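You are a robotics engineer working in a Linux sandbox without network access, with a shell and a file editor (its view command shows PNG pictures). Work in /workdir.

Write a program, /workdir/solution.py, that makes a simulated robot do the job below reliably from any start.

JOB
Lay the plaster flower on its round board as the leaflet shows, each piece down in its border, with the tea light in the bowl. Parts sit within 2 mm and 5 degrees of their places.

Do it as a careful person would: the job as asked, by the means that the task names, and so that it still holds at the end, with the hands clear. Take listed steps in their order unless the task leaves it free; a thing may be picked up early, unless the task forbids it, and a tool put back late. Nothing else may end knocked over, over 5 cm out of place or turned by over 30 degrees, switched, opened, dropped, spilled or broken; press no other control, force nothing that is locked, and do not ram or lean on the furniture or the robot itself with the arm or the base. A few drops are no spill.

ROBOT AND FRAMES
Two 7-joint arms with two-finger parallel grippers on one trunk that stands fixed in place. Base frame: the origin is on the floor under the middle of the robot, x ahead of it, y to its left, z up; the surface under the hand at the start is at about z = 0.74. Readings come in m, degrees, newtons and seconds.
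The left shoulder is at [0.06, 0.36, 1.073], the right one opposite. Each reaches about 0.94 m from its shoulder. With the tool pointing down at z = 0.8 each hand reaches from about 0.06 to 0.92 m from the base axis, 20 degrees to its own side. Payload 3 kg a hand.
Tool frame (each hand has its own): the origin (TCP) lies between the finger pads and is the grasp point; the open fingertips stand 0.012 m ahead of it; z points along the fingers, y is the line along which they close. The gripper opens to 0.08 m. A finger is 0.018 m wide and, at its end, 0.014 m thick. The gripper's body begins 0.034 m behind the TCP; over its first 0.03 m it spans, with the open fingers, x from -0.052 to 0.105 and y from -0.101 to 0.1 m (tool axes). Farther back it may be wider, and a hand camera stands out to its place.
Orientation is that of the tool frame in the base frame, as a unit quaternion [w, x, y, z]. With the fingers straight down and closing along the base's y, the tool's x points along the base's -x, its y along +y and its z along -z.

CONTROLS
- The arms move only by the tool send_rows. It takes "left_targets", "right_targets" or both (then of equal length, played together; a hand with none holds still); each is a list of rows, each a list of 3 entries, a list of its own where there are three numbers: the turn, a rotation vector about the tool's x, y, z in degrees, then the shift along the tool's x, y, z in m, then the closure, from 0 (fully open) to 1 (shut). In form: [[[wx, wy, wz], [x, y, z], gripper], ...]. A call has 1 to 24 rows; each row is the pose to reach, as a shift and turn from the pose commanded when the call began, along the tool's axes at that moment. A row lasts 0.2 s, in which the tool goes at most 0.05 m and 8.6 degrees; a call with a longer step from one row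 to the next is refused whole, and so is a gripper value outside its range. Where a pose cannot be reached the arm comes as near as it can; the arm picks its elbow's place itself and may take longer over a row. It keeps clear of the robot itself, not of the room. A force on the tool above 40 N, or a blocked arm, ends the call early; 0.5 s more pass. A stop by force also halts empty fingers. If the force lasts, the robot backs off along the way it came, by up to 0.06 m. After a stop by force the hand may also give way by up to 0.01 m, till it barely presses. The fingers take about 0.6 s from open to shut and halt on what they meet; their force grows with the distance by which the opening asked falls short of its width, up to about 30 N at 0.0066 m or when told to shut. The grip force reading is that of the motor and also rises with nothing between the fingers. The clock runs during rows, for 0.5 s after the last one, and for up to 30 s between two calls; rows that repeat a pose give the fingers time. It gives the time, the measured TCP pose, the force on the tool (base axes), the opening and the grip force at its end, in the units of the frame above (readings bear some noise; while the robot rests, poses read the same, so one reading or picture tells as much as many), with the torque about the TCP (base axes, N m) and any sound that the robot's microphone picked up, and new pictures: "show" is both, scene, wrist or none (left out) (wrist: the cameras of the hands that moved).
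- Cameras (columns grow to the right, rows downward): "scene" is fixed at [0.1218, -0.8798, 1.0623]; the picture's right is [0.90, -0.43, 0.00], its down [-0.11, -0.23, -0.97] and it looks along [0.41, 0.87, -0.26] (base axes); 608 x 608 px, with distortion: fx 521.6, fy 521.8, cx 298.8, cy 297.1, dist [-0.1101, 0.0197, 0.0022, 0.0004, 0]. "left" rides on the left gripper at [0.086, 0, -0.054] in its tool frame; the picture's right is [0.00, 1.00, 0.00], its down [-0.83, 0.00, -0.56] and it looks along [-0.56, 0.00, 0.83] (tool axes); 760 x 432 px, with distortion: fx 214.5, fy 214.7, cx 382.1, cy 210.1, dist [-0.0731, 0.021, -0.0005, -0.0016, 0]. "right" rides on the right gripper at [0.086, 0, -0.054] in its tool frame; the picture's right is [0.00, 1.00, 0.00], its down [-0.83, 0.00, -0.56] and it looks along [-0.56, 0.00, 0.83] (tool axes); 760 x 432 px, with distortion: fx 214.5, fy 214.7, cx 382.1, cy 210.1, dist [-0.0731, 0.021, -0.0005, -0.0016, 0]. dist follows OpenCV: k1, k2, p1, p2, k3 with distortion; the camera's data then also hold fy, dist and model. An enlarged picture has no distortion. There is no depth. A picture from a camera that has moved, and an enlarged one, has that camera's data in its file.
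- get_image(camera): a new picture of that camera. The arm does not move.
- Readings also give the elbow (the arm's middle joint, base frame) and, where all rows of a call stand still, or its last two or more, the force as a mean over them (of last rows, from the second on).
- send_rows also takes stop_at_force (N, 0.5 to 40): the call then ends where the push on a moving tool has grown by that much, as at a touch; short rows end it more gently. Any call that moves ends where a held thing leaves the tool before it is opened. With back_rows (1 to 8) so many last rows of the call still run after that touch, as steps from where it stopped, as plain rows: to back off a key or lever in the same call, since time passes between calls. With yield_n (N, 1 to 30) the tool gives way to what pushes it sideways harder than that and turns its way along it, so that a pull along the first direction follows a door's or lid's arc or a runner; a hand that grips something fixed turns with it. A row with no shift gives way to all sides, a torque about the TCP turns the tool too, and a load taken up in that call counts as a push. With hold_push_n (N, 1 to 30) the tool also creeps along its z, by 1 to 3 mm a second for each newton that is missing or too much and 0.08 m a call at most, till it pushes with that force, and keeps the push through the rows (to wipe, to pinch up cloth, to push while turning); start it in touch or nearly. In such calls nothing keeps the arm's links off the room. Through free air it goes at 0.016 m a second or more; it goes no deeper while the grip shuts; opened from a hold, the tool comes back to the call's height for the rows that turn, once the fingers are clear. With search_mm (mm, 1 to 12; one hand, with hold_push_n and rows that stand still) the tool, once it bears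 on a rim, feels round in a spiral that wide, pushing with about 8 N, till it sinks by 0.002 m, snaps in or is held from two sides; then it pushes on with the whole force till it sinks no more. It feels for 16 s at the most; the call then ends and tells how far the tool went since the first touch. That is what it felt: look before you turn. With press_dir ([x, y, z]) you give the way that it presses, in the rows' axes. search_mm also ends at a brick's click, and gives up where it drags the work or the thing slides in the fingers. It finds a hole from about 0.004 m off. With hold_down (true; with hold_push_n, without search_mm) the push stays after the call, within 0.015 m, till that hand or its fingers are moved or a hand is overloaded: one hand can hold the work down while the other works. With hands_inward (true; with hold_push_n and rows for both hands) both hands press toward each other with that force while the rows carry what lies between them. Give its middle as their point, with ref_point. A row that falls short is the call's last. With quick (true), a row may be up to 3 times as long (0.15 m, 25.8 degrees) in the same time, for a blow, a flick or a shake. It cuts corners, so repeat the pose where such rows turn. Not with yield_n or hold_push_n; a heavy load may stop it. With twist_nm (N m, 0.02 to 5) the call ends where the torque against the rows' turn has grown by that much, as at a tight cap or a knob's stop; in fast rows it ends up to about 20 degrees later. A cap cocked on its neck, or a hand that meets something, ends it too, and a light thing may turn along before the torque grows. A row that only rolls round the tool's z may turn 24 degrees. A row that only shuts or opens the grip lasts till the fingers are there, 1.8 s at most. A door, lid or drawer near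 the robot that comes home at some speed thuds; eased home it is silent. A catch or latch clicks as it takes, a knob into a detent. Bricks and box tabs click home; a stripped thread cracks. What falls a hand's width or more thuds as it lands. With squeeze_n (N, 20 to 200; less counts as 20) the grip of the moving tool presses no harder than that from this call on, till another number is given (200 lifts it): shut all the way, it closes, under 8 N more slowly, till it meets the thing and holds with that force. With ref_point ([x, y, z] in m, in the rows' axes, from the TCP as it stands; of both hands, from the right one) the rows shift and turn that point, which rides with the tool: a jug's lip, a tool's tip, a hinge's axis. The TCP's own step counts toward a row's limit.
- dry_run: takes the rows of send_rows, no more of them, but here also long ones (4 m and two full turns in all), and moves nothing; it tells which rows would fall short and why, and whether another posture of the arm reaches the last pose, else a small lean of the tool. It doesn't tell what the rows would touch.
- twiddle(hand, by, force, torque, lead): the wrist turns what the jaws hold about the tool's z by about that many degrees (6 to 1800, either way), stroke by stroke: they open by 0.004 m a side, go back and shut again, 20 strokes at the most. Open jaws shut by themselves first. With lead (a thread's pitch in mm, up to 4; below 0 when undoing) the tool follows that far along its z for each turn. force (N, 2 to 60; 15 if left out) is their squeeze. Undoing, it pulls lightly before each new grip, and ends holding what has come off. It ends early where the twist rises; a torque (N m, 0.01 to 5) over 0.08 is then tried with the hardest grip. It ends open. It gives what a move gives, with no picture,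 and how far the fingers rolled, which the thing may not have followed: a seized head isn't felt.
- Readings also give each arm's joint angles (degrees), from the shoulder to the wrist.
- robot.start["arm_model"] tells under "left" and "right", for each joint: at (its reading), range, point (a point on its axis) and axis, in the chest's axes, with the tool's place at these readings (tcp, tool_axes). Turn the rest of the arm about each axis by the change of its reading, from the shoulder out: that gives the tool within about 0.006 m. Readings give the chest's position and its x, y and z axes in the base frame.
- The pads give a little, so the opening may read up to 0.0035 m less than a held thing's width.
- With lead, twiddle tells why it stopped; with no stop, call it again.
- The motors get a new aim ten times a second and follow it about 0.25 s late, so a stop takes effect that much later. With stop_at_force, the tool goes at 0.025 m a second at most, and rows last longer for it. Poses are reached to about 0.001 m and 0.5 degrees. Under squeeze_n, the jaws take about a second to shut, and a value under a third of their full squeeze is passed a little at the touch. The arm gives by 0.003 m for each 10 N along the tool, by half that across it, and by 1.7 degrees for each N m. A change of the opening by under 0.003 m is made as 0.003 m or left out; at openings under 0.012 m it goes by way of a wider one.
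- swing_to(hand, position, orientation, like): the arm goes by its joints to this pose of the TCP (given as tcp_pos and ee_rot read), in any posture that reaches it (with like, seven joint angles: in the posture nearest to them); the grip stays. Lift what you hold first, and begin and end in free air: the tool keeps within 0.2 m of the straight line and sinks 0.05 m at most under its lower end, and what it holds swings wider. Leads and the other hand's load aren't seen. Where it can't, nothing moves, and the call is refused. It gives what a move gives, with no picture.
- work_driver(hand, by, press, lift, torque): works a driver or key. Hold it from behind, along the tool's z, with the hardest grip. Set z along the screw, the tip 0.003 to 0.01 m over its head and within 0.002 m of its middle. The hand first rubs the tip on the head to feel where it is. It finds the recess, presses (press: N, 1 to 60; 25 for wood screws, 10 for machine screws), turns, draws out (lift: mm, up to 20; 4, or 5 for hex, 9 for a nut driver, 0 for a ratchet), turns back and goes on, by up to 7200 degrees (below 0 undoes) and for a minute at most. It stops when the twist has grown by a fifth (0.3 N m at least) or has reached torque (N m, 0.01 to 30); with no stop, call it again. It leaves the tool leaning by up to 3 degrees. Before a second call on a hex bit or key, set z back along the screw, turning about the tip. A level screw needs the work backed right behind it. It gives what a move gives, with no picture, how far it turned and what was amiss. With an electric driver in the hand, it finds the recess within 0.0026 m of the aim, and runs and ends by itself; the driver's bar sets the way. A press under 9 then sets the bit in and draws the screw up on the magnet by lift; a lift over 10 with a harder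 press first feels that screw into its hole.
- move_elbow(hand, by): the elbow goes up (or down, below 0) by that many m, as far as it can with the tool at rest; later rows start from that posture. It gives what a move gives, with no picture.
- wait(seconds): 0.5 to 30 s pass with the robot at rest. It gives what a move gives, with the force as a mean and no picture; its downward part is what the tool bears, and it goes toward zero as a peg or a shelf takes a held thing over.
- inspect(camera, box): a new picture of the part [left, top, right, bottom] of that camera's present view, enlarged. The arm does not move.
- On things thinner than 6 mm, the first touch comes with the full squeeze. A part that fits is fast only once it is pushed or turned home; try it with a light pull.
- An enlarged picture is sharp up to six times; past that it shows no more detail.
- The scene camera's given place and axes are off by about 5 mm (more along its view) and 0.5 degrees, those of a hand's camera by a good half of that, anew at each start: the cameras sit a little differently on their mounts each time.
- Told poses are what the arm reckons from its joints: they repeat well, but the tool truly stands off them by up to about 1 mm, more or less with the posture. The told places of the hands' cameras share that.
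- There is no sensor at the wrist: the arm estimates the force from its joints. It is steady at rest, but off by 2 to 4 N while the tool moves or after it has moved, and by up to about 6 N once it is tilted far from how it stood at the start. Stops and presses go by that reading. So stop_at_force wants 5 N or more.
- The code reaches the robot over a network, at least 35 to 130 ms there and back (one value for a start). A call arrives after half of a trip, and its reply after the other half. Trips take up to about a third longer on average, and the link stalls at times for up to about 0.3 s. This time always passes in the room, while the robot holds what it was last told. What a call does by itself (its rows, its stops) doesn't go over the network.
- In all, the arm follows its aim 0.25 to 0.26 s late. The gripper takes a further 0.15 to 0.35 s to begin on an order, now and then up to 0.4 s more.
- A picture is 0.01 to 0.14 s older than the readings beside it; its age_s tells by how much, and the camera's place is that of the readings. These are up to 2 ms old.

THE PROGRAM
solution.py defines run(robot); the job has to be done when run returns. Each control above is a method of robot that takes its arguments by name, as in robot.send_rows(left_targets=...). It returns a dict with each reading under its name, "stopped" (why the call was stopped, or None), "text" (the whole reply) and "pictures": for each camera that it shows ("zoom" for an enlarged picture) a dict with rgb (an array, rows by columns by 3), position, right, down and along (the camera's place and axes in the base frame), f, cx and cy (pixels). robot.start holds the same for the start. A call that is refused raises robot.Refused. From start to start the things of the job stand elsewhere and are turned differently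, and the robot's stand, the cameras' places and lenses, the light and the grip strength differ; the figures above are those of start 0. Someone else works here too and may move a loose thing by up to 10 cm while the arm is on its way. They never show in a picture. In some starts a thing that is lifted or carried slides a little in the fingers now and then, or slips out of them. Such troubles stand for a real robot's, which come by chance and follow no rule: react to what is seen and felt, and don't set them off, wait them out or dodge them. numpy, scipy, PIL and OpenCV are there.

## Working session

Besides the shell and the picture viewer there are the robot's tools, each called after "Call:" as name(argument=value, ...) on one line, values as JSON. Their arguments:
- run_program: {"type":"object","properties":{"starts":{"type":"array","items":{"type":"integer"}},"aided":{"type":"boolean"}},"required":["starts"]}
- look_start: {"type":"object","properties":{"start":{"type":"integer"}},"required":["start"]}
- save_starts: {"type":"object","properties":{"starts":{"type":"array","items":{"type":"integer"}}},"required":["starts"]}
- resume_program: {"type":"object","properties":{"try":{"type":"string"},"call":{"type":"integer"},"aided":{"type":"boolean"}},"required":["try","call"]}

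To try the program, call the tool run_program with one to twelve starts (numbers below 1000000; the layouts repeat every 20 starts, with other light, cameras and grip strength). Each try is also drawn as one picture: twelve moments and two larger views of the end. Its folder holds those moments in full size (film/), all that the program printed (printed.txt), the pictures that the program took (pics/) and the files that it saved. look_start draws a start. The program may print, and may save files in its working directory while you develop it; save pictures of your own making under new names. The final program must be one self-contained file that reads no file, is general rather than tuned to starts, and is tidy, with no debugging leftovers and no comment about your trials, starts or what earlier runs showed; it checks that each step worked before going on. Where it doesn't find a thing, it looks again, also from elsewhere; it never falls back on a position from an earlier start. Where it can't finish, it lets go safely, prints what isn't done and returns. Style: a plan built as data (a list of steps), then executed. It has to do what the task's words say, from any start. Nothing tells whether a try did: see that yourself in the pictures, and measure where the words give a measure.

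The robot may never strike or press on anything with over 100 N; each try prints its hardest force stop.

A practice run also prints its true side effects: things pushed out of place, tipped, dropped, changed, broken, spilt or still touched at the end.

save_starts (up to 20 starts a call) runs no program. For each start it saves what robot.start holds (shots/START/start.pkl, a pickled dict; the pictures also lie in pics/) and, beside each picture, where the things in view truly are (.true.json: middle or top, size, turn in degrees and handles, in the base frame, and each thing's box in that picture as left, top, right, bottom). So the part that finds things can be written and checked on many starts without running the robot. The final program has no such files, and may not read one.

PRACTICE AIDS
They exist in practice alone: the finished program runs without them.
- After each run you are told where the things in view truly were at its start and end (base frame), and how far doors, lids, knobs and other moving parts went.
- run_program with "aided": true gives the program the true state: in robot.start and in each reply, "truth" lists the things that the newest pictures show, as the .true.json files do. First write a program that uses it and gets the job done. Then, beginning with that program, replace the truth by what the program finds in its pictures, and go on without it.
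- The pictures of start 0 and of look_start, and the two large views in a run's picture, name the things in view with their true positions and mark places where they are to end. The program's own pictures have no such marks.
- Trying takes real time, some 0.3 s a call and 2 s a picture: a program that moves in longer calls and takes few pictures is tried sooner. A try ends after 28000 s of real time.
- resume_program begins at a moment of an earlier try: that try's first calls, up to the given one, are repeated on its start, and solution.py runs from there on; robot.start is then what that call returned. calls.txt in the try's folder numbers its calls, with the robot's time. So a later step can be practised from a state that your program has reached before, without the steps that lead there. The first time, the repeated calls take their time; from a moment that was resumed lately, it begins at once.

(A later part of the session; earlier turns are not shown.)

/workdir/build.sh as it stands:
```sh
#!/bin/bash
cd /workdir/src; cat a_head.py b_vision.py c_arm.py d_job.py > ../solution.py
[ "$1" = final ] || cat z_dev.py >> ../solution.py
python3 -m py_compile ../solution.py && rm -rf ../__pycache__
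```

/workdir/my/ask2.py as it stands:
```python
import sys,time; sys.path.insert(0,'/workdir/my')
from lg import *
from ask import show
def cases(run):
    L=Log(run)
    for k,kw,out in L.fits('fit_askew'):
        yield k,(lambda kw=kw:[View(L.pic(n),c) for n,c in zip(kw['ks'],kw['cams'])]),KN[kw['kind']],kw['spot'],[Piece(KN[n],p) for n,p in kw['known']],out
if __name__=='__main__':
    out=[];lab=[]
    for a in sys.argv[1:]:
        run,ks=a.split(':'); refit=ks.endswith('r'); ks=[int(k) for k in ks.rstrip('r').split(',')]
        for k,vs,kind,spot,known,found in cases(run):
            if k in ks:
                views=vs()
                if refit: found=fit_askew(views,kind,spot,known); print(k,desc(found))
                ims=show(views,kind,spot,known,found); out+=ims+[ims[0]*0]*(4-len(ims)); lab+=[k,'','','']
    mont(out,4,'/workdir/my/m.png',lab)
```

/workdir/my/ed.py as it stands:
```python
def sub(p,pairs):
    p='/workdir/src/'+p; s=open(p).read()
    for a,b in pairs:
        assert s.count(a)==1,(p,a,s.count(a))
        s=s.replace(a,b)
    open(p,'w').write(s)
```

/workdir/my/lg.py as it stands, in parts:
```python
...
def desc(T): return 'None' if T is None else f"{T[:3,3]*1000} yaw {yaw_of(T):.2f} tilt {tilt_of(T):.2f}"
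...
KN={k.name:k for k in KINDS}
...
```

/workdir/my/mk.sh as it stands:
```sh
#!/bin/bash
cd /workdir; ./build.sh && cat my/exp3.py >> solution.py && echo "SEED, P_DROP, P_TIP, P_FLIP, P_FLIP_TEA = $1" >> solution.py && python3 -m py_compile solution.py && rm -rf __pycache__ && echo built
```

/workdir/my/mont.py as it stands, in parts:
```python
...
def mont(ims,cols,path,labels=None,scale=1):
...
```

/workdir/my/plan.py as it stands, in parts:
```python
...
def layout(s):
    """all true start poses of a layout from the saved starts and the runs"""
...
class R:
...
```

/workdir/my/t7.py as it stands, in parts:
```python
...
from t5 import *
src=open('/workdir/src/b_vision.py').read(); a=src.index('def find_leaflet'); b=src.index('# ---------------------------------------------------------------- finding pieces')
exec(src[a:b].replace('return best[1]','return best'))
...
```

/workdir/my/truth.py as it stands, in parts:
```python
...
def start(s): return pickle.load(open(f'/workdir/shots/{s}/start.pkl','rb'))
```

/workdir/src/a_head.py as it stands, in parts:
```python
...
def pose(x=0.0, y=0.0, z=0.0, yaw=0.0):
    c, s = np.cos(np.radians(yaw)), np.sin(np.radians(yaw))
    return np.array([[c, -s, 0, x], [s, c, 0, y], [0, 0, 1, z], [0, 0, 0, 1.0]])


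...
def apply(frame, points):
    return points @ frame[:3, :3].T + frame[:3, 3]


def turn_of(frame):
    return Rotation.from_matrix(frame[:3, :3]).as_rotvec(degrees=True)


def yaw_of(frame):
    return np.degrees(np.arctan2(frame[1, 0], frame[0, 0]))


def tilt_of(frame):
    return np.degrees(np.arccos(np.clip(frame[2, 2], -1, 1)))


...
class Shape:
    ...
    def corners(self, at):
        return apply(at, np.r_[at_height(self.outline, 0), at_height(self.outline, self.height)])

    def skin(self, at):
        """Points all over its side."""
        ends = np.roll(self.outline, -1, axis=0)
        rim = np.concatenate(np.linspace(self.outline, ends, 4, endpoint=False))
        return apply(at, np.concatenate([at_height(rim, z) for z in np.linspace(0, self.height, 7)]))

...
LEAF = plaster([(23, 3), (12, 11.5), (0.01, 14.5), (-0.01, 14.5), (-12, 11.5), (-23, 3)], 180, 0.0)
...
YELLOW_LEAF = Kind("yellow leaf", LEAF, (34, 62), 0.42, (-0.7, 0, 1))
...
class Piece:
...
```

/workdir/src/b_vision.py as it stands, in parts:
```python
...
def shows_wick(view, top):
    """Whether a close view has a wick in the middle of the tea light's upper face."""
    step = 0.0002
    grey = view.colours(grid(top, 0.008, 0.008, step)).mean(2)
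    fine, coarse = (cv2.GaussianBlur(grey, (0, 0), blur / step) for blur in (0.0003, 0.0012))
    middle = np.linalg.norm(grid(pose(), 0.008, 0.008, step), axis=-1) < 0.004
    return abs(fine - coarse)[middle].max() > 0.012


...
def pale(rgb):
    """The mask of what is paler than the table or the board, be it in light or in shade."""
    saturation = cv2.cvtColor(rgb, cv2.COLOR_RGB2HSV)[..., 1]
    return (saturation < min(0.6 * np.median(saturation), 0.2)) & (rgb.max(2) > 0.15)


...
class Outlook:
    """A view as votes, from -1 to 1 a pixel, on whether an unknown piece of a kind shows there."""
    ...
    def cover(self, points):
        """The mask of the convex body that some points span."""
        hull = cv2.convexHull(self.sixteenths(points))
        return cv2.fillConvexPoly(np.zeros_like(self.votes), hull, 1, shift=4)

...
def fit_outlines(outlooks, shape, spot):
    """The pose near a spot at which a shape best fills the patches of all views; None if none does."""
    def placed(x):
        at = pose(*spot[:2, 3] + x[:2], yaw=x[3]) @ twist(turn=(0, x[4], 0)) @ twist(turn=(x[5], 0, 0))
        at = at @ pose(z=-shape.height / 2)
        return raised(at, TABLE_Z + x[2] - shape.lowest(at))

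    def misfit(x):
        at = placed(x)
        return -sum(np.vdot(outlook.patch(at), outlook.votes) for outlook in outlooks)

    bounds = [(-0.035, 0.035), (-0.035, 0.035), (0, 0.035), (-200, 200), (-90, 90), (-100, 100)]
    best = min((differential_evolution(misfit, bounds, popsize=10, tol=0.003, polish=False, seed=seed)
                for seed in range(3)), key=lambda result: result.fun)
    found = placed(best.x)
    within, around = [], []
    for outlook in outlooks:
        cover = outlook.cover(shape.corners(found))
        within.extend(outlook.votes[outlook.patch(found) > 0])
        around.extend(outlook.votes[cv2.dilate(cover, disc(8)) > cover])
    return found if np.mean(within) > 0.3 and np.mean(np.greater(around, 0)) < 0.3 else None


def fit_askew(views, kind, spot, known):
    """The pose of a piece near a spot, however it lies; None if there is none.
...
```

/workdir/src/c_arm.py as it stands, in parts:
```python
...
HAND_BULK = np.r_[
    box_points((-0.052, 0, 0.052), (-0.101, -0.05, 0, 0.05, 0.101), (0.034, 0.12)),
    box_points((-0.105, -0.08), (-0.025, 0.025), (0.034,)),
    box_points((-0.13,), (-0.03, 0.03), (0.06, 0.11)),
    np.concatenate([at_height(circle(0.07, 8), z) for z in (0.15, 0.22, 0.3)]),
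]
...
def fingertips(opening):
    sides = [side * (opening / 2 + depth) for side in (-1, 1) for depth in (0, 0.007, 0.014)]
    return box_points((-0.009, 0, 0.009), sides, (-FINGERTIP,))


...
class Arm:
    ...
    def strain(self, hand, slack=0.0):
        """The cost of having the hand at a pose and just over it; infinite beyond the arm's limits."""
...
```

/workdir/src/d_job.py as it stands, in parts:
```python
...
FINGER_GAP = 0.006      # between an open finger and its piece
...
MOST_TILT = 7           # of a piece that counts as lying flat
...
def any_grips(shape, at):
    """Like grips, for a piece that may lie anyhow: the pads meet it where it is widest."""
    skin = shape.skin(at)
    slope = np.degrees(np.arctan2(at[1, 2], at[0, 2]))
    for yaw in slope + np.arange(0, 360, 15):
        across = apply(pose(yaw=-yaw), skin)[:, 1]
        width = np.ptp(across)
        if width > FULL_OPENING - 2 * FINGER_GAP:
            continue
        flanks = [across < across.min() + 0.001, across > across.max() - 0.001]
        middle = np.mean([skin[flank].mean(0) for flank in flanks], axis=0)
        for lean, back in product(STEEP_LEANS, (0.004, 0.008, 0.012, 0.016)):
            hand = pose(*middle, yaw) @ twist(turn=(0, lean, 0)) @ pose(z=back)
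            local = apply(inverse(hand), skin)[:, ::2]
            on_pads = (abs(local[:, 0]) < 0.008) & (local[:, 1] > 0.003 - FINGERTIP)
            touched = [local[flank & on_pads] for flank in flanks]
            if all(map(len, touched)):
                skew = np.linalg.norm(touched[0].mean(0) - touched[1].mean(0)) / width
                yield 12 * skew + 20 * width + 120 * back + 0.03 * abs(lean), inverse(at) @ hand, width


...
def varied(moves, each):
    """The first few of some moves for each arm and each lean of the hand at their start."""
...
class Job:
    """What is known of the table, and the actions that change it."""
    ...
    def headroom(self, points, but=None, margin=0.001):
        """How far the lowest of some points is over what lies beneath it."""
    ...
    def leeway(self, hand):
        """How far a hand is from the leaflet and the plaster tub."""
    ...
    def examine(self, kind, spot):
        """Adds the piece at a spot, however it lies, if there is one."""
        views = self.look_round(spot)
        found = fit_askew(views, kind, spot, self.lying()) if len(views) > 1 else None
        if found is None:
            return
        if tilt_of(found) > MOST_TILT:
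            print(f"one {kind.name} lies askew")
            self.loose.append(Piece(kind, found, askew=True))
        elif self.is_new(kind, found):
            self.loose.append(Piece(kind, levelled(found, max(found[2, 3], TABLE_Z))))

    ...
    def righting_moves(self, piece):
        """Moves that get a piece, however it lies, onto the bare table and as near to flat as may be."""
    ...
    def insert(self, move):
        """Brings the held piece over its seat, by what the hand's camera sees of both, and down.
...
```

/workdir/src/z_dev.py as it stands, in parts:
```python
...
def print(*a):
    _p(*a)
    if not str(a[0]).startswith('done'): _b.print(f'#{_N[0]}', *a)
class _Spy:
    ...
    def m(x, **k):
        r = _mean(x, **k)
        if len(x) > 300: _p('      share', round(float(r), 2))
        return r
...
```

```bash
cd /workdir; awk '/DROP tea/,/#552/' runs/018_start26/dev.txt | grep -v scan | cut -c1-330 | head -32; echo; awk '/DROP tea/,0' runs/018_start28/dev.txt | grep -E "ASKEW|choose|shut_on|lower|trouble|WICK" | cut -c1-300 | head -40
```

```text
DROP tea light at r=159
   #429 t=642.4 open_to: 48.4 -> 48.6 force 0.1
trouble: forced drop
   #430 t=645.8 shut_on: -> 0.0 force 33.4
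   #431 t=647.5 open_to: 47.0 -> 46.6 force 0.0
   #435 t=651.8 look_for: tea light [ 593.29 -296.24  738.35] yaw 0.00 tilt 0.86
   #436 t=651.8 choose: right tea light cost 0.07 direct from [ 592.56 -296.22  740.  ] yaw 0.00 tilt 0.00 to [ 457.06 -105.88  766.  ] yaw 28.17 tilt 0.00 w 38.0 hand [ 592.56 -296.22  762.2 ] yaw 30.00 tilt 0.00 -> [ 457.06 -105.88  788.2 ] yaw 58.17 tilt 0.00
   #438 t=655.6 look_for: tea light [ 593.07 -296.73  738.89] yaw 0.00 tilt 0.19
      WICK 0.0112 level 0.64
trouble: the tea light stands upside down
   #442 t=659.3 choose: right tea light cost 14.86 RELAY from [ 592.32 -297.18  757.4 ] yaw 0.00 tilt 180.00 to [ 560.47 -425.28  763.26] yaw -24.11 tilt 107.00 w 38.0 hand [ 591.01 -302.07  759.58] yaw 75.00 tilt 25.00 -> [ 560.76 -424.76  768.74] yaw 61.41 tilt 48.00
   #444 t=667.6 lower: left 0.02 mm force [-1.3, 0.7, 1.0] joints [-10.5, 32.9, 15.2, 127.7, 51.0, 20.0, -121.2]
   #445 t=669.7 shut_on: -> 36.7 force 16.7
   #448 t=678.4 lower: left 1.98 mm force [-0.9, -0.8, 5.8] joints [38.0, 45.8, -34.1, 114.8, -17.1, 56.4, -41.7]
   #449 t=680.3 open_to: 47.0 -> 46.6 force 0.1
   #455 t=689.1 look_for: tea light None
   #458 t=691.2 look_for: tea light None
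   #466 t=704.0 look_for: tea light None
      share 0.14
   #478 ASKEW tea light 4 spot [ 569.5 -445.5] None
   #482 t=756.2 look_for: tea light None
   #487 t=764.3 look_for: tea light None
   #488 t=764.3 look_for: tea light None
   #492 t=771.4 look_for: tea light None
   #498 t=782.7 look_for: tea light None
trouble: no tea light is to be seen
   #505 t=792.9 look_for: tea light None
   #508 t=795.5 look_for: tea light None
   #516 t=808.5 look_for: tea light None
      share 0.1
   #528 ASKEW tea light 4 spot [ 568.  -445.5] None
   #532 t=860.4 look_for: tea light None

trouble: forced drop
   #437 t=652.2 shut_on: -> 0.0 force 34.6
   #468 ASKEW tea light 4 spot [287.5 177. ] None
   #485 ASKEW tea light 4 spot [284.5 343.5] [254.28 300.66 796.61] yaw 168.96 tilt 99.91
   #486 t=747.4 choose: left tea light cost 7.20 RELAY from [254.28 300.66 796.61] yaw 168.96 tilt 99.91 to [386.59 245.9  752.13] yaw 137.88 tilt 40.05 w 41.5 hand [258.03 311.25 797.79] yaw 48.11 tilt 48.00 -> [385.04 250.33 762.42] yaw 43.29 tilt 25.00
   #489 t=780.5 lower: left 0.91 mm force [1.8, 0.3, -2.0] joints [-64.1, 14.1, 52.2, 165.9, 23.6, 47.3, 16.6]
   #490 t=784.2 shut_on: -> 0.0 force 33.9
trouble: the fingers didn't close on the tea light as they should
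   #519 ASKEW tea light 4 spot [278.5 349.5] [259.5  309.25 796.12] yaw 11.60 tilt 99.93
   #534 t=858.3 choose: left tea light cost 11.82 RELAY from [259.5  309.25 796.12] yaw 11.60 tilt 99.93 to [369.48 209.71 752.15] yaw -154.36 tilt 40.06 w 41.5 hand [258.82 320.47 797.3 ] yaw 71.04 tilt 48.00 -> [374.16 209.32 762.44] yaw -70.62 tilt 25.00
   #539 t=875.2 lower: left -0.10 mm force [2.1, 0.6, 0.9] joints [-22.7, 6.5, 9.2, 169.3, 53.8, 49.4, 5.3]
   #540 t=879.0 shut_on: -> 0.0 force 29.7
trouble: the fingers didn't close on the tea light as they should
   #570 ASKEW tea light 4 spot [259. 342.] [265.88 316.29 793.41] yaw -103.82 tilt 99.45
   #621 t=941.9 choose: right tea light cost 13.11 RELAY from [265.88 316.29 793.41] yaw -103.82 tilt 99.45 to [376.15 273.7  758.22] yaw -111.21 tilt 74.45 w 37.8 hand [257.51 318.21 795.98] yaw 167.07 tilt 0.00 -> [369.98 276.27 764.18] yaw 157.33 tilt 25.00
   #624 t=959.0 lower: left 0.42 mm force [0.9, 0.2, 0.1] joints [41.4, 59.0, 41.9, 84.8, -45.1, 53.9, -70.7]
   #625 t=962.5 shut_on: -> 0.0 force 16.4
trouble: the fingers didn't close on the tea light as they should
   #657 t=1024.0 choose: right tea light cost 1.19 direct from [ 669.07 -192.13  740.  ] yaw 0.00 tilt 0.00 to [525.   -49.18 766.  ] yaw 30.14 tilt 0.00 w 38.0 hand [ 669.07 -192.13  762.2 ] yaw 30.00 tilt 0.00 -> [525.   -49.18 788.2 ] yaw 60.14 tilt 0.00
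      WICK 0.0075 level 0.57
trouble: the tea light stands upside down
   #663 t=1032.2 choose: right tea light cost 23.66 RELAY from [ 667.1  -193.63  757.4 ] yaw -0.00 tilt 180.00 to [ 640.15 -365.24  765.15] yaw -34.95 tilt 120.00 w 38.0 hand [ 665.66 -194.46  756.53] yaw 30.00 tilt 12.00 -> [ 638.61 -365.63  766.16] yaw 14.16 tilt 48.00
   #665 t=1039.1 lower: left -0.23 mm force [-0.2, 0.4, 0.1] joints [-8.9, 44.3, 20.9, 113.1, -34.7, 16.4, 7.5]
   #666 t=1041.2 shut_on: -> 36.7 force 20.9
   #669 t=1049.8 lower: left 1.04 mm force [0.0, 0.7, 1.4] joints [-8.2, 63.7, 16.6, 66.3, -20.9, 100.4, -2.2]
   #699 ASKEW tea light 4 spot [286.  184.5] None
   #713 t=1145.1 choose: right tea light cost 0.07 direct from [ 605.16 -369.39  740.  ] yaw -0.00 tilt 0.00 to [525.   -49.18 766.  ] yaw 30.14 tilt 0.00 w 38.0 hand [ 605.16 -369.39  762.2 ] yaw 30.00 tilt 0.00 -> [525.   -49.18 788.2 ] yaw 60.14 tilt 0.00
      WICK 0.0047 level 0.79
trouble: the tea light stands upside down
   #719 t=1153.5 choose: right tea light cost 14.65 RELAY from [ 604.78 -371.89  757.4 ] yaw -0.02 tilt 180.00 to [ 534.48 -426.36  763.26] yaw -26.62 tilt 107.00 w 38.0 hand [ 602.24 -376.28  759.58] yaw 59.98 tilt 25.00 -> [ 534.83 -425.88  768.74] yaw 53.80 tilt 48.00
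   #721 t=1161.3 lower: left -0.88 mm force [0.4, 0.2, 1.1] joints [-52.2, 45.3, 40.3, 131.1, -18.4, 8.1, -64.3]
   #722 t=1163.3 shut_on: -> 36.7 force 17.0
   #725 t=1172.0 lower: left 1.29 mm force [-0.7, 0.1, 2.4] joints [-9.1, 38.9, 13.4, 114.3, -45.3, 72.3, -17.3]
   #756 ASKEW tea light 4 spot [ 542.5 -447. ] [ 536.94 -420.57  759.18] yaw -36.33 tilt 90.28
   #757 t=1212.1 choose: right tea light cost 4.81 RELAY from [ 536.94 -420.57  759.18] yaw -36.33 tilt 90.28 to [ 514.32 -506.73  748.98] yaw -115.39 tilt 28.28 w 37.9 hand [ 530.66 -428.85  762.76] yaw 52.85 tilt 25.00 -> [ 513.07 -507.9   759.84] yaw 43.10 tilt 37.00
   #759 t=1231.8 lower: left -0.06 mm force [1.3, 0.0, 0.9] joints [-57.0, 36.0, 42.7, 143.5, 23.8, 1.6, -98.1]
   #760 t=1234.0 shut_on: -> 36.6 force 21.5
   #763 t=1242.7 lower: left 0.34 mm force [-0.6, 0.6, 0.2] joints [0.4, 34.5, -9.9, 122.0, -29.3, 52.0, -28.1]
   #769 t=1249.9 choose: right tea light cost 0.19 direct from [ 513.68 -508.79  740.  ] yaw -0.00 tilt 0.00 to [525.   -49.18 766.  ] yaw 30.14 tilt 0.00 w 38.0 hand [ 513.68 -508.79  762.2 ] yaw 30.00 tilt 0.00 -> [525.   -49.18 788.2 ] yaw 60.14 tilt 0.00
      WICK 0.1107 level 0.85
```

```bash
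cd /workdir && grep ASKEW runs/018_start23/dev.txt | tail -2; python3 my/ask2.py 018_start23:401 $(grep "ASKEW tea" runs/018_start28/dev.txt | grep -v None | head -3 | sed 's/ *#\([0-9]*\) .*/018_start28:\1/')
```

```text
   #476 ASKEW yellow leaf 4 spot [661. 108.] [641.89 113.28 765.35] yaw 97.65 tilt 89.60
   #491 ASKEW yellow leaf 4 spot [662.5 109.5] [642.06 112.9  765.52] yaw -82.25 tilt 89.55
```

View /workdir/my/m.png

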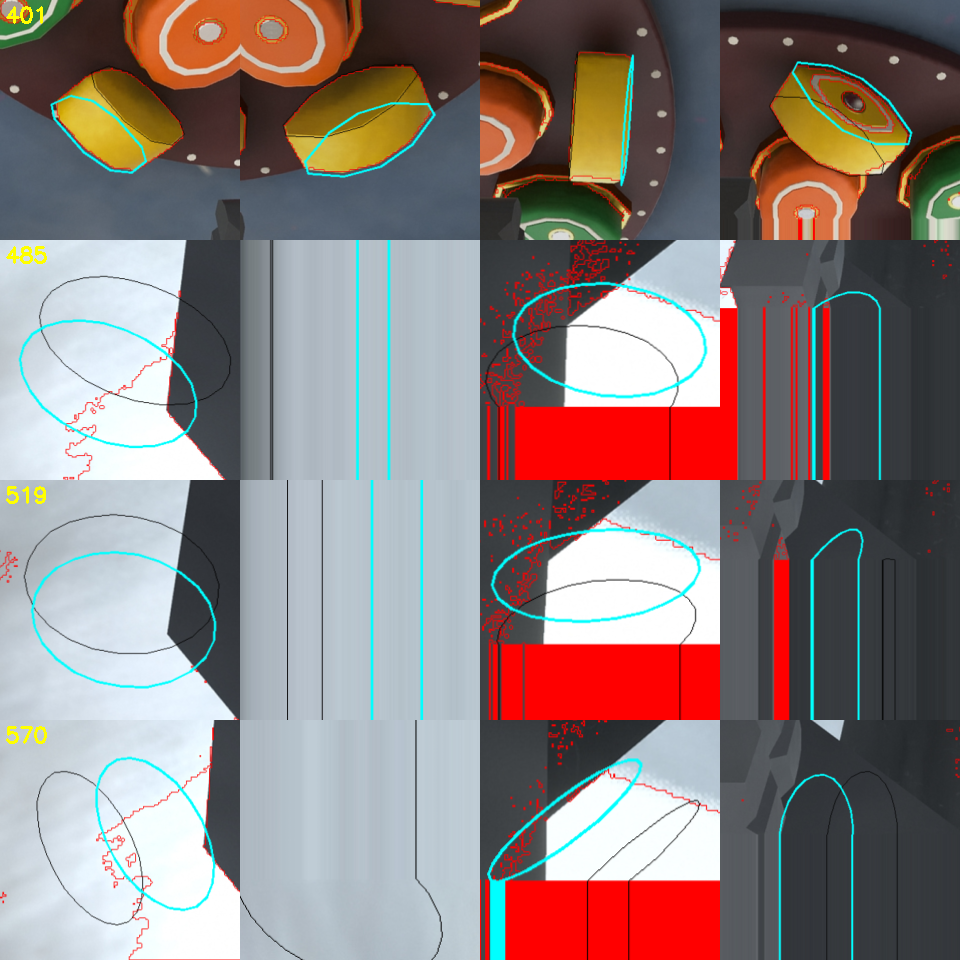

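```bash
cd /workdir && cat > /tmp/c.py <<'EOF'
import sys; sys.path.insert(0,'/workdir/my')
from ask2 import *
ims=[]
for k,vs,kind,spot,known,found in cases('018_start26'):
    if k==478:
        views=vs()
        for v in views:
            o=Outlook(v,kind,spot,known); im=(v.rgb*255).astype(np.uint8).copy(); hs=cv2.cvtColor(v.rgb,cv2.COLOR_RGB2HSV)
            print(im.shape,'median sat',np.median(hs[...,1]),'val',np.median(hs[...,2]))
            vt=cv2.resize(o.votes,im.shape[1::-1],interpolation=cv2.INTER_NEAREST)
            cv2.drawContours(im,cv2.findContours((vt>0.5).astype(np.uint8),cv2.RETR_LIST,cv2.CHAIN_APPROX_NONE)[0],-1,(255,0,0),1)
            ims.append(cv2.resize(im,(380,300)))
mont(ims,4,'/workdir/my/m.png')
EOF
python3 /tmp/c.py; grep -h -B3 "ASKEW" runs/01[578]_*/dev.txt | grep -E "share|ASKEW" | awk '/share/{s=s" "$2} /ASKEW/{print $3,$4,s,($NF=="None"?"None":"tilt "$NF); s=""}' | sort | awk '{printf "%s | ", $0} END{print ""}' | fold -w 220
```

```text
(434, 760, 3) median sat 0.16216217 val 0.5921569
(434, 760, 3) median sat 0.15384611 val 0.5882353
(434, 760, 3) median sat 0.15079361 val 0.5764706
(434, 760, 3) median sat 0.16201113 val 0.5568628
green leaf  0.0 tilt 89.23 | green leaf  0.0 tilt 89.34 | green leaf  0.0 tilt 89.56 | green leaf  0.0 tilt 90.28 | green leaf  0.01 tilt 89.58 | green leaf  0.64 0.01 tilt 65.14 | green leaf  0.72 0.0 tilt 89.59 | green
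 leaf  0.72 0.02 tilt 25.24 | green leaf  0.75 0.0 tilt 89.48 | green leaf  0.75 0.0 tilt 89.81 | green leaf  0.76 0.0 tilt 89.62 | green leaf  0.77 0.0 tilt 89.54 | green leaf  0.77 0.0 tilt 89.80 | green leaf  tilt 179
.07 | green leaf  tilt 179.17 | green leaf  tilt 179.59 | green leaf  tilt 179.66 | orange petal  0.0 tilt 89.72 | orange petal  0.0 tilt 89.75 | orange petal  0.62 0.02 tilt 22.70 | orange petal  0.62 0.04 tilt 15.97 | 
orange petal  0.64 0.03 tilt 32.61 | orange petal  0.74 0.0 tilt 89.71 | pink petal  0.0 tilt 89.84 | pink petal  0.0 tilt 90.60 | tea light  -0.05 None | tea light  0.01 None | tea light  0.04 None | tea light  0.1 None
 | tea light  0.11 None | tea light  0.11 None | tea light  0.11 None | tea light  0.12 None | tea light  0.14 None | tea light  0.14 None | tea light  0.15 None | tea light  0.17 None | tea light  0.18 None | tea light 
 0.21 None | tea light  0.24 None | tea light  0.57 0.14 tilt 99.93 | tea light  0.68 0.62 None | tea light  0.77 0.25 tilt 99.91 | tea light  0.79 0.7 None | tea light  0.89 0.01 tilt 88.15 | tea light  0.89 0.18 tilt 9
9.45 | tea light  0.91 0.0 tilt 88.58 | tea light  0.93 0.0 tilt 88.41 | tea light  0.93 0.0 tilt 89.82 | tea light  0.94 0.0 tilt 89.14 | tea light  0.94 0.0 tilt 90.28 | tea light  0.95 0.02 tilt 89.89 | tea light  0.9
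6 0.01 tilt 89.25 | tea light  0.96 0.02 tilt 88.93 | yellow leaf  -0.11 None | yellow leaf  0.02 tilt 89.58 | yellow leaf  0.02 tilt 89.60 | yellow leaf  0.02 tilt 89.61 | yellow leaf  0.02 tilt 89.65 | yellow leaf  0.6
4 0.09 tilt 15.17 | yellow leaf  0.68 0.0 tilt 89.55 | yellow leaf  0.68 0.14 tilt 20.05 | yellow leaf  0.69 0.0 tilt 89.51 | yellow leaf  0.69 0.0 tilt 89.55 | yellow leaf  0.69 0.0 tilt 89.61 | yellow leaf  0.7 0.0 til
t 89.39 | yellow leaf  0.7 0.0 tilt 89.66 | yellow leaf  0.74 0.03 tilt 43.65 | yellow leaf  0.75 0.0 tilt 89.68 | yellow leaf  0.79 0.02 tilt 89.38 | yellow leaf  0.8 0.02 tilt 89.55 | yellow leaf  0.8 0.02 tilt 89.57 |
 yellow leaf  tilt 179.85 | yellow leaf  tilt 179.90 | 
```

View /workdir/my/m.png

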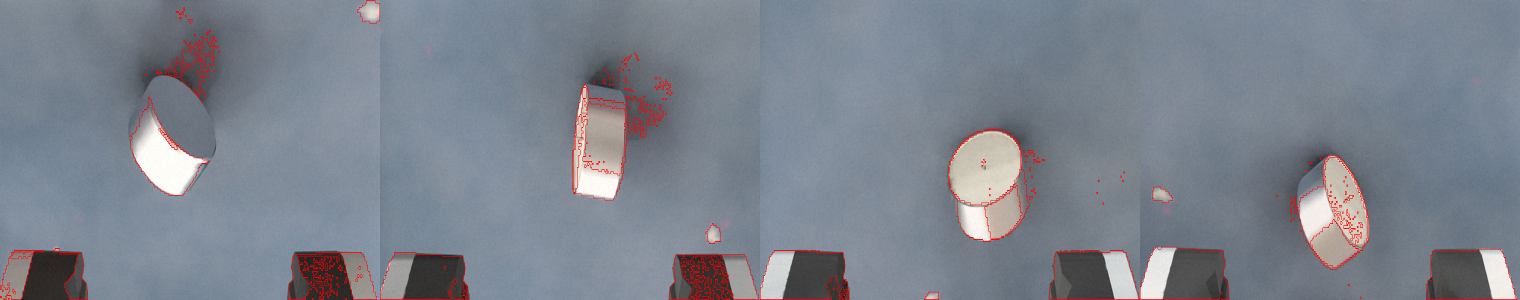

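```bash
cd /workdir && cat > /tmp/e7.py <<'EOF'
import sys; sys.path.insert(0,'/workdir/my')
from ed import sub
sub('b_vision.py',[
('''    """The mask of what is paler than the table or the board, be it in light or in shade."""
    saturation = cv2.cvtColor(rgb, cv2.COLOR_RGB2HSV)[..., 1]
    return (saturation < min(0.6 * np.median(saturation), 0.2)) & (rgb.max(2) > 0.15)
''','''    """The mask of what is creamy, or paler than the table or the board, in light or in shade."""
    hue, saturation, value = cv2.split(cv2.cvtColor(rgb, cv2.COLOR_RGB2HSV))
    most = np.where((hue > 15) & (hue < 100), 0.25, min(0.6 * np.median(saturation), 0.2))
    return (saturation < most) & (value > 0.15)
'''),
('''        cover = outlook.cover(shape.corners(found))
''','''        cover = outlook.cover(shape.corners(found))
        if not cover.any():
            return None
'''),
('np.mean(within) > 0.3 and np.mean(np.greater(around, 0)) < 0.3','np.mean(within) > 0.45 and np.mean(np.greater(around, 0)) < 0.25'),
])
sub('d_job.py',[
('(0.004, 0.008, 0.012, 0.016)','(0.004, 0.008, 0.012, 0.016, 0.02)'),
('''        if found is None:
            return
        if tilt_of(found) > MOST_TILT:
''','''        if found is None or self.headroom(kind.shape.skin(found), margin=0.004) > 0.006:
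            return
        if tilt_of(found) > MOST_TILT:
'''),
('''"""Adds the piece at a spot, however it lies, if there is one."""''','''"""Adds the piece at a spot, however it lies, if there is one that rests on something."""'''),
])
EOF
python3 /tmp/e7.py; cat > /tmp/c2.py <<'EOF'
import sys; sys.path.insert(0,'/workdir/my')
import lg
from ask2 import *
_m=np.mean
def m(x,**k):
    r=_m(x,**k)
    if len(x)>300: print(round(float(r),2),end=' ')
    return r
np.mean=m
for run,ks in eval(sys.argv[1]):
    for k,vs,kind,spot,known,found in cases(run):
        if k in ks:
            f=fit_askew(vs(),kind,spot,known); mid=lambda f: None if f is None else ((f@pose(z=kind.shape.height/2))[:3,3]*1000, round(tilt_of(f)))
            print(run,k,kind.name,'was',mid(found),'now',mid(f),flush=True)
EOF
(python3 /tmp/c2.py "[('018_start26',(478,528,192)),('018_start28',(485,519,570))]" > /tmp/o1 &
python3 /tmp/c2.py "[('018_start28',(756,201)),('014_start20',(612,)),('018_start20',(637,441,337)),('018_start23',(401,))]" > /tmp/o2; wait); sleep 20; cat /tmp/o1 /tmp/o2; sed -n 1,30p my/right.py
```

```text
0.68 0.03 018_start26 192 orange petal was (array([ 551.65, -242.46,  755.43]), 16) now (array([ 551.65, -242.46,  755.42]), 16)
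0.94 0.06 018_start26 478 tea light was None now (array([ 559.61, -427.76,  759.16]), 89)
0.96 0.05 018_start26 528 tea light was None now (array([ 560.23, -428.35,  759.09]), 89)
0.66 0.21 018_start28 485 tea light was (array([256.04, 309.04, 795.11]), 100) now (array([261.39, 309.32, 794.91]), 83)
0.52 0.12 018_start28 519 tea light was (array([257.86, 317.66, 794.62]), 100) now (array([260.65, 317.14, 794.68]), 100)
0.84 0.17 018_start28 570 tea light was (array([257.51, 318.21, 791.98]), 99) now (array([258.03, 318.43, 792.65]), 99)
0.65 0.03 018_start28 201 orange petal was (array([ 436.48, -174.55,  758.76]), 33) now (array([ 436.48, -174.54,  758.75]), 33)
0.94 0.0 018_start28 756 tea light was (array([ 531.69, -427.5 ,  759.14]), 90) now (array([ 531.61, -427.34,  759.16]), 90)
0.93 0.01 014_start20 612 tea light was None now (array([ 500.36, -274.01,  759.41]), 86)
0.66 0.01 018_start20 337 green leaf was (array([594.01,  44.2 , 768.96]), 65) now (array([594.01,  44.21, 768.98]), 65)
0.75 0.03 018_start20 441 yellow leaf was (array([441.38,  13.39, 768.58]), 44) now (array([441.38,  13.36, 768.55]), 44)
0.94 0.02 018_start20 637 tea light was (array([ 580.5 , -301.09,  759.  ]), 90) now (array([ 580.63, -301.07,  759.05]), 90)
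0.8 0.02 018_start23 401 yellow leaf was (array([651.2 , 114.16, 765.89]), 90) now (array([651.19, 114.14, 765.87]), 90)
import sys; sys.path.insert(0,'/workdir/my')
from plan import *
def lean(h): return turn_of(pose(yaw=-yaw_of(h))@h)[1]
def test(s,nl,kind,P,board=None,extra=()):
    r=R(); r.start=start(s); J=Job(r); loose,J.board,J.leaflet=layout(s)
    J.known_table=[p.pose[:2,3] for p in loose]
    for p in PLACES[:nl]: J.laid[p]=p.seat
    J.loose=[p for p in loose if KINDS.index(p.kind)>KINDS.index(kind) and apart(p.pose,P)>0.06]+list(extra)
    pc=Piece(kind,P,True); J.loose.append(pc); t=time.time(); ms=J.righting_moves(pc)
    print(kind.name,desc(P),len(ms),f'{time.time()-t:.1f}s')
    for m in list(varied(ms,1))[:3]:
        h=P@m.grip; g=m.target@m.grip
        print(f'    {m.arm.name} cost {m.cost:.1f} w {m.width*1000:.0f} lean {lean(h):.0f}->{lean(g):.0f} z {h[2,3]*1000:.0f}->{g[2,3]*1000:.0f} slant {tilt_of(m.target):.0f} low {(kind.shape.lowest(m.target)-TABLE_Z)*1000:.1f} roll {m.arm.polar(h)[3]:.0f}')
def lay(kind,x,y,yaw,rx,ry=0,z=TABLE_Z):
    P=pose(x,y,0,yaw)@twist(turn=(0,ry,0))@twist(turn=(rx,0,0)); return raised(P,z-kind.shape.lowest(P))
test(0,13,TEA_LIGHT,lay(TEA_LIGHT,.58,-.29,52,90))
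test(0,0,LAMP_BOWL,lay(LAMP_BOWL,.71,.44,10,90))
test(5,1,PINK_PETAL,lay(PINK_PETAL,.633,.085,-48,90,9))
test(3,10,YELLOW_LEAF,lay(YELLOW_LEAF,.70,.30,82,90,14))
test(3,10,YELLOW_LEAF,lay(YELLOW_LEAF,.50,.35,82,180))
test(0,10,YELLOW_LEAF,pose(.46719,.0035,.76283,-63.8)@twist(turn=(39.5,0,0)))
test(8,8,GREEN_LEAF,pose(.59427,-.10994,.76368,156)@twist(turn=(-62.8,0,0)))
```

```bash
cd /workdir && grep -h WICK runs/01[78]_*/dev.txt | awk '{printf "%s ", $2} END{print ""}'; sed -i 's/return abs(fine - coarse)\[middle\].max() > 0.012/return abs(fine - coarse)[middle].max() > 0.02/' src/b_vision.py; cat > /tmp/r2.py <<'EOF'
import sys; sys.path.insert(0,'/workdir/my')
from plan import *
from ask2 import cases
def lean(h): return turn_of(pose(yaw=-yaw_of(h))@h)[1]
for k,vs,kind,spot,known,found in cases('018_start23'):
    if k==401: break
r=R(); r.start=start(3); J=Job(r); loose,J.board,J.leaflet=layout(3)
print(desc(J.leaflet)); import re
print([l for l in open('/workdir/runs/018_start23/dev.txt') if 'find_leaflet' in l])
J.known_table=[p.pose[:2,3] for p in loose]
J.loose=[Piece(KN[p.kind.name],p.pose) for p in known]
pc=Piece(YELLOW_LEAF,found,True); J.loose.append(pc); t=time.time(); ms=J.righting_moves(pc)
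print(len(ms),f'{time.time()-t:.1f}s')
for m in list(varied(ms,1))[:5]:
    h=found@m.grip; g=m.target@m.grip
    print(f'    {m.arm.name} cost {m.cost:.1f} w {m.width*1000:.0f} lean {lean(h):.0f}->{lean(g):.0f} z {h[2,3]*1000:.0f}->{g[2,3]*1000:.0f} slant {tilt_of(m.target):.0f} leeway {J.leeway(h):.3f}')
if not ms:
    for c,g,w in any_grips(LEAF,found):
        h=found@g
        if w<0.02 and abs(lean(h))<13: print(round(yaw_of(h)),round(lean(h)),round(h[2,3],3),[round(a.strain(h),1) for a in J.arms],round(J.leeway(h),3),round(J.headroom(apply(h,HAND_BULK),pc,0.03),3),round(J.headroom(apply(h,fingertips(w+FINGER_GAP)),pc),4))
EOF
python3 /tmp/r2.py
```

```text
0.1064 0.0048 0.1086 0.0874 0.0052 0.1489 0.2265 0.0112 0.1283 0.0075 0.0047 0.1107 
[750.  70. 740.] yaw 0.00 tilt 0.00
['   #11 t=15.1 find_leaflet: [770.35  98.94 740.  ] yaw -1.00 tilt 0.00\n']
459 0.7s
    left cost 13.3 w 18 lean -0->-0 z 786->774 slant 90 leeway 0.033
    left cost 13.3 w 18 lean -12->-0 z 785->775 slant 90 leeway 0.039
    right cost 13.9 w 18 lean 0->0 z 786->774 slant 90 leeway 0.033
    left cost 14.0 w 18 lean -25->0 z 784->774 slant 90 leeway 0.034
    right cost 14.6 w 18 lean -12->0 z 785->776 slant 90 leeway 0.026
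```

```bash
cd /workdir && my/mk.sh "1, 0.8, 0, 0, 0" && cp -r src src_v3
```

```text
built
```

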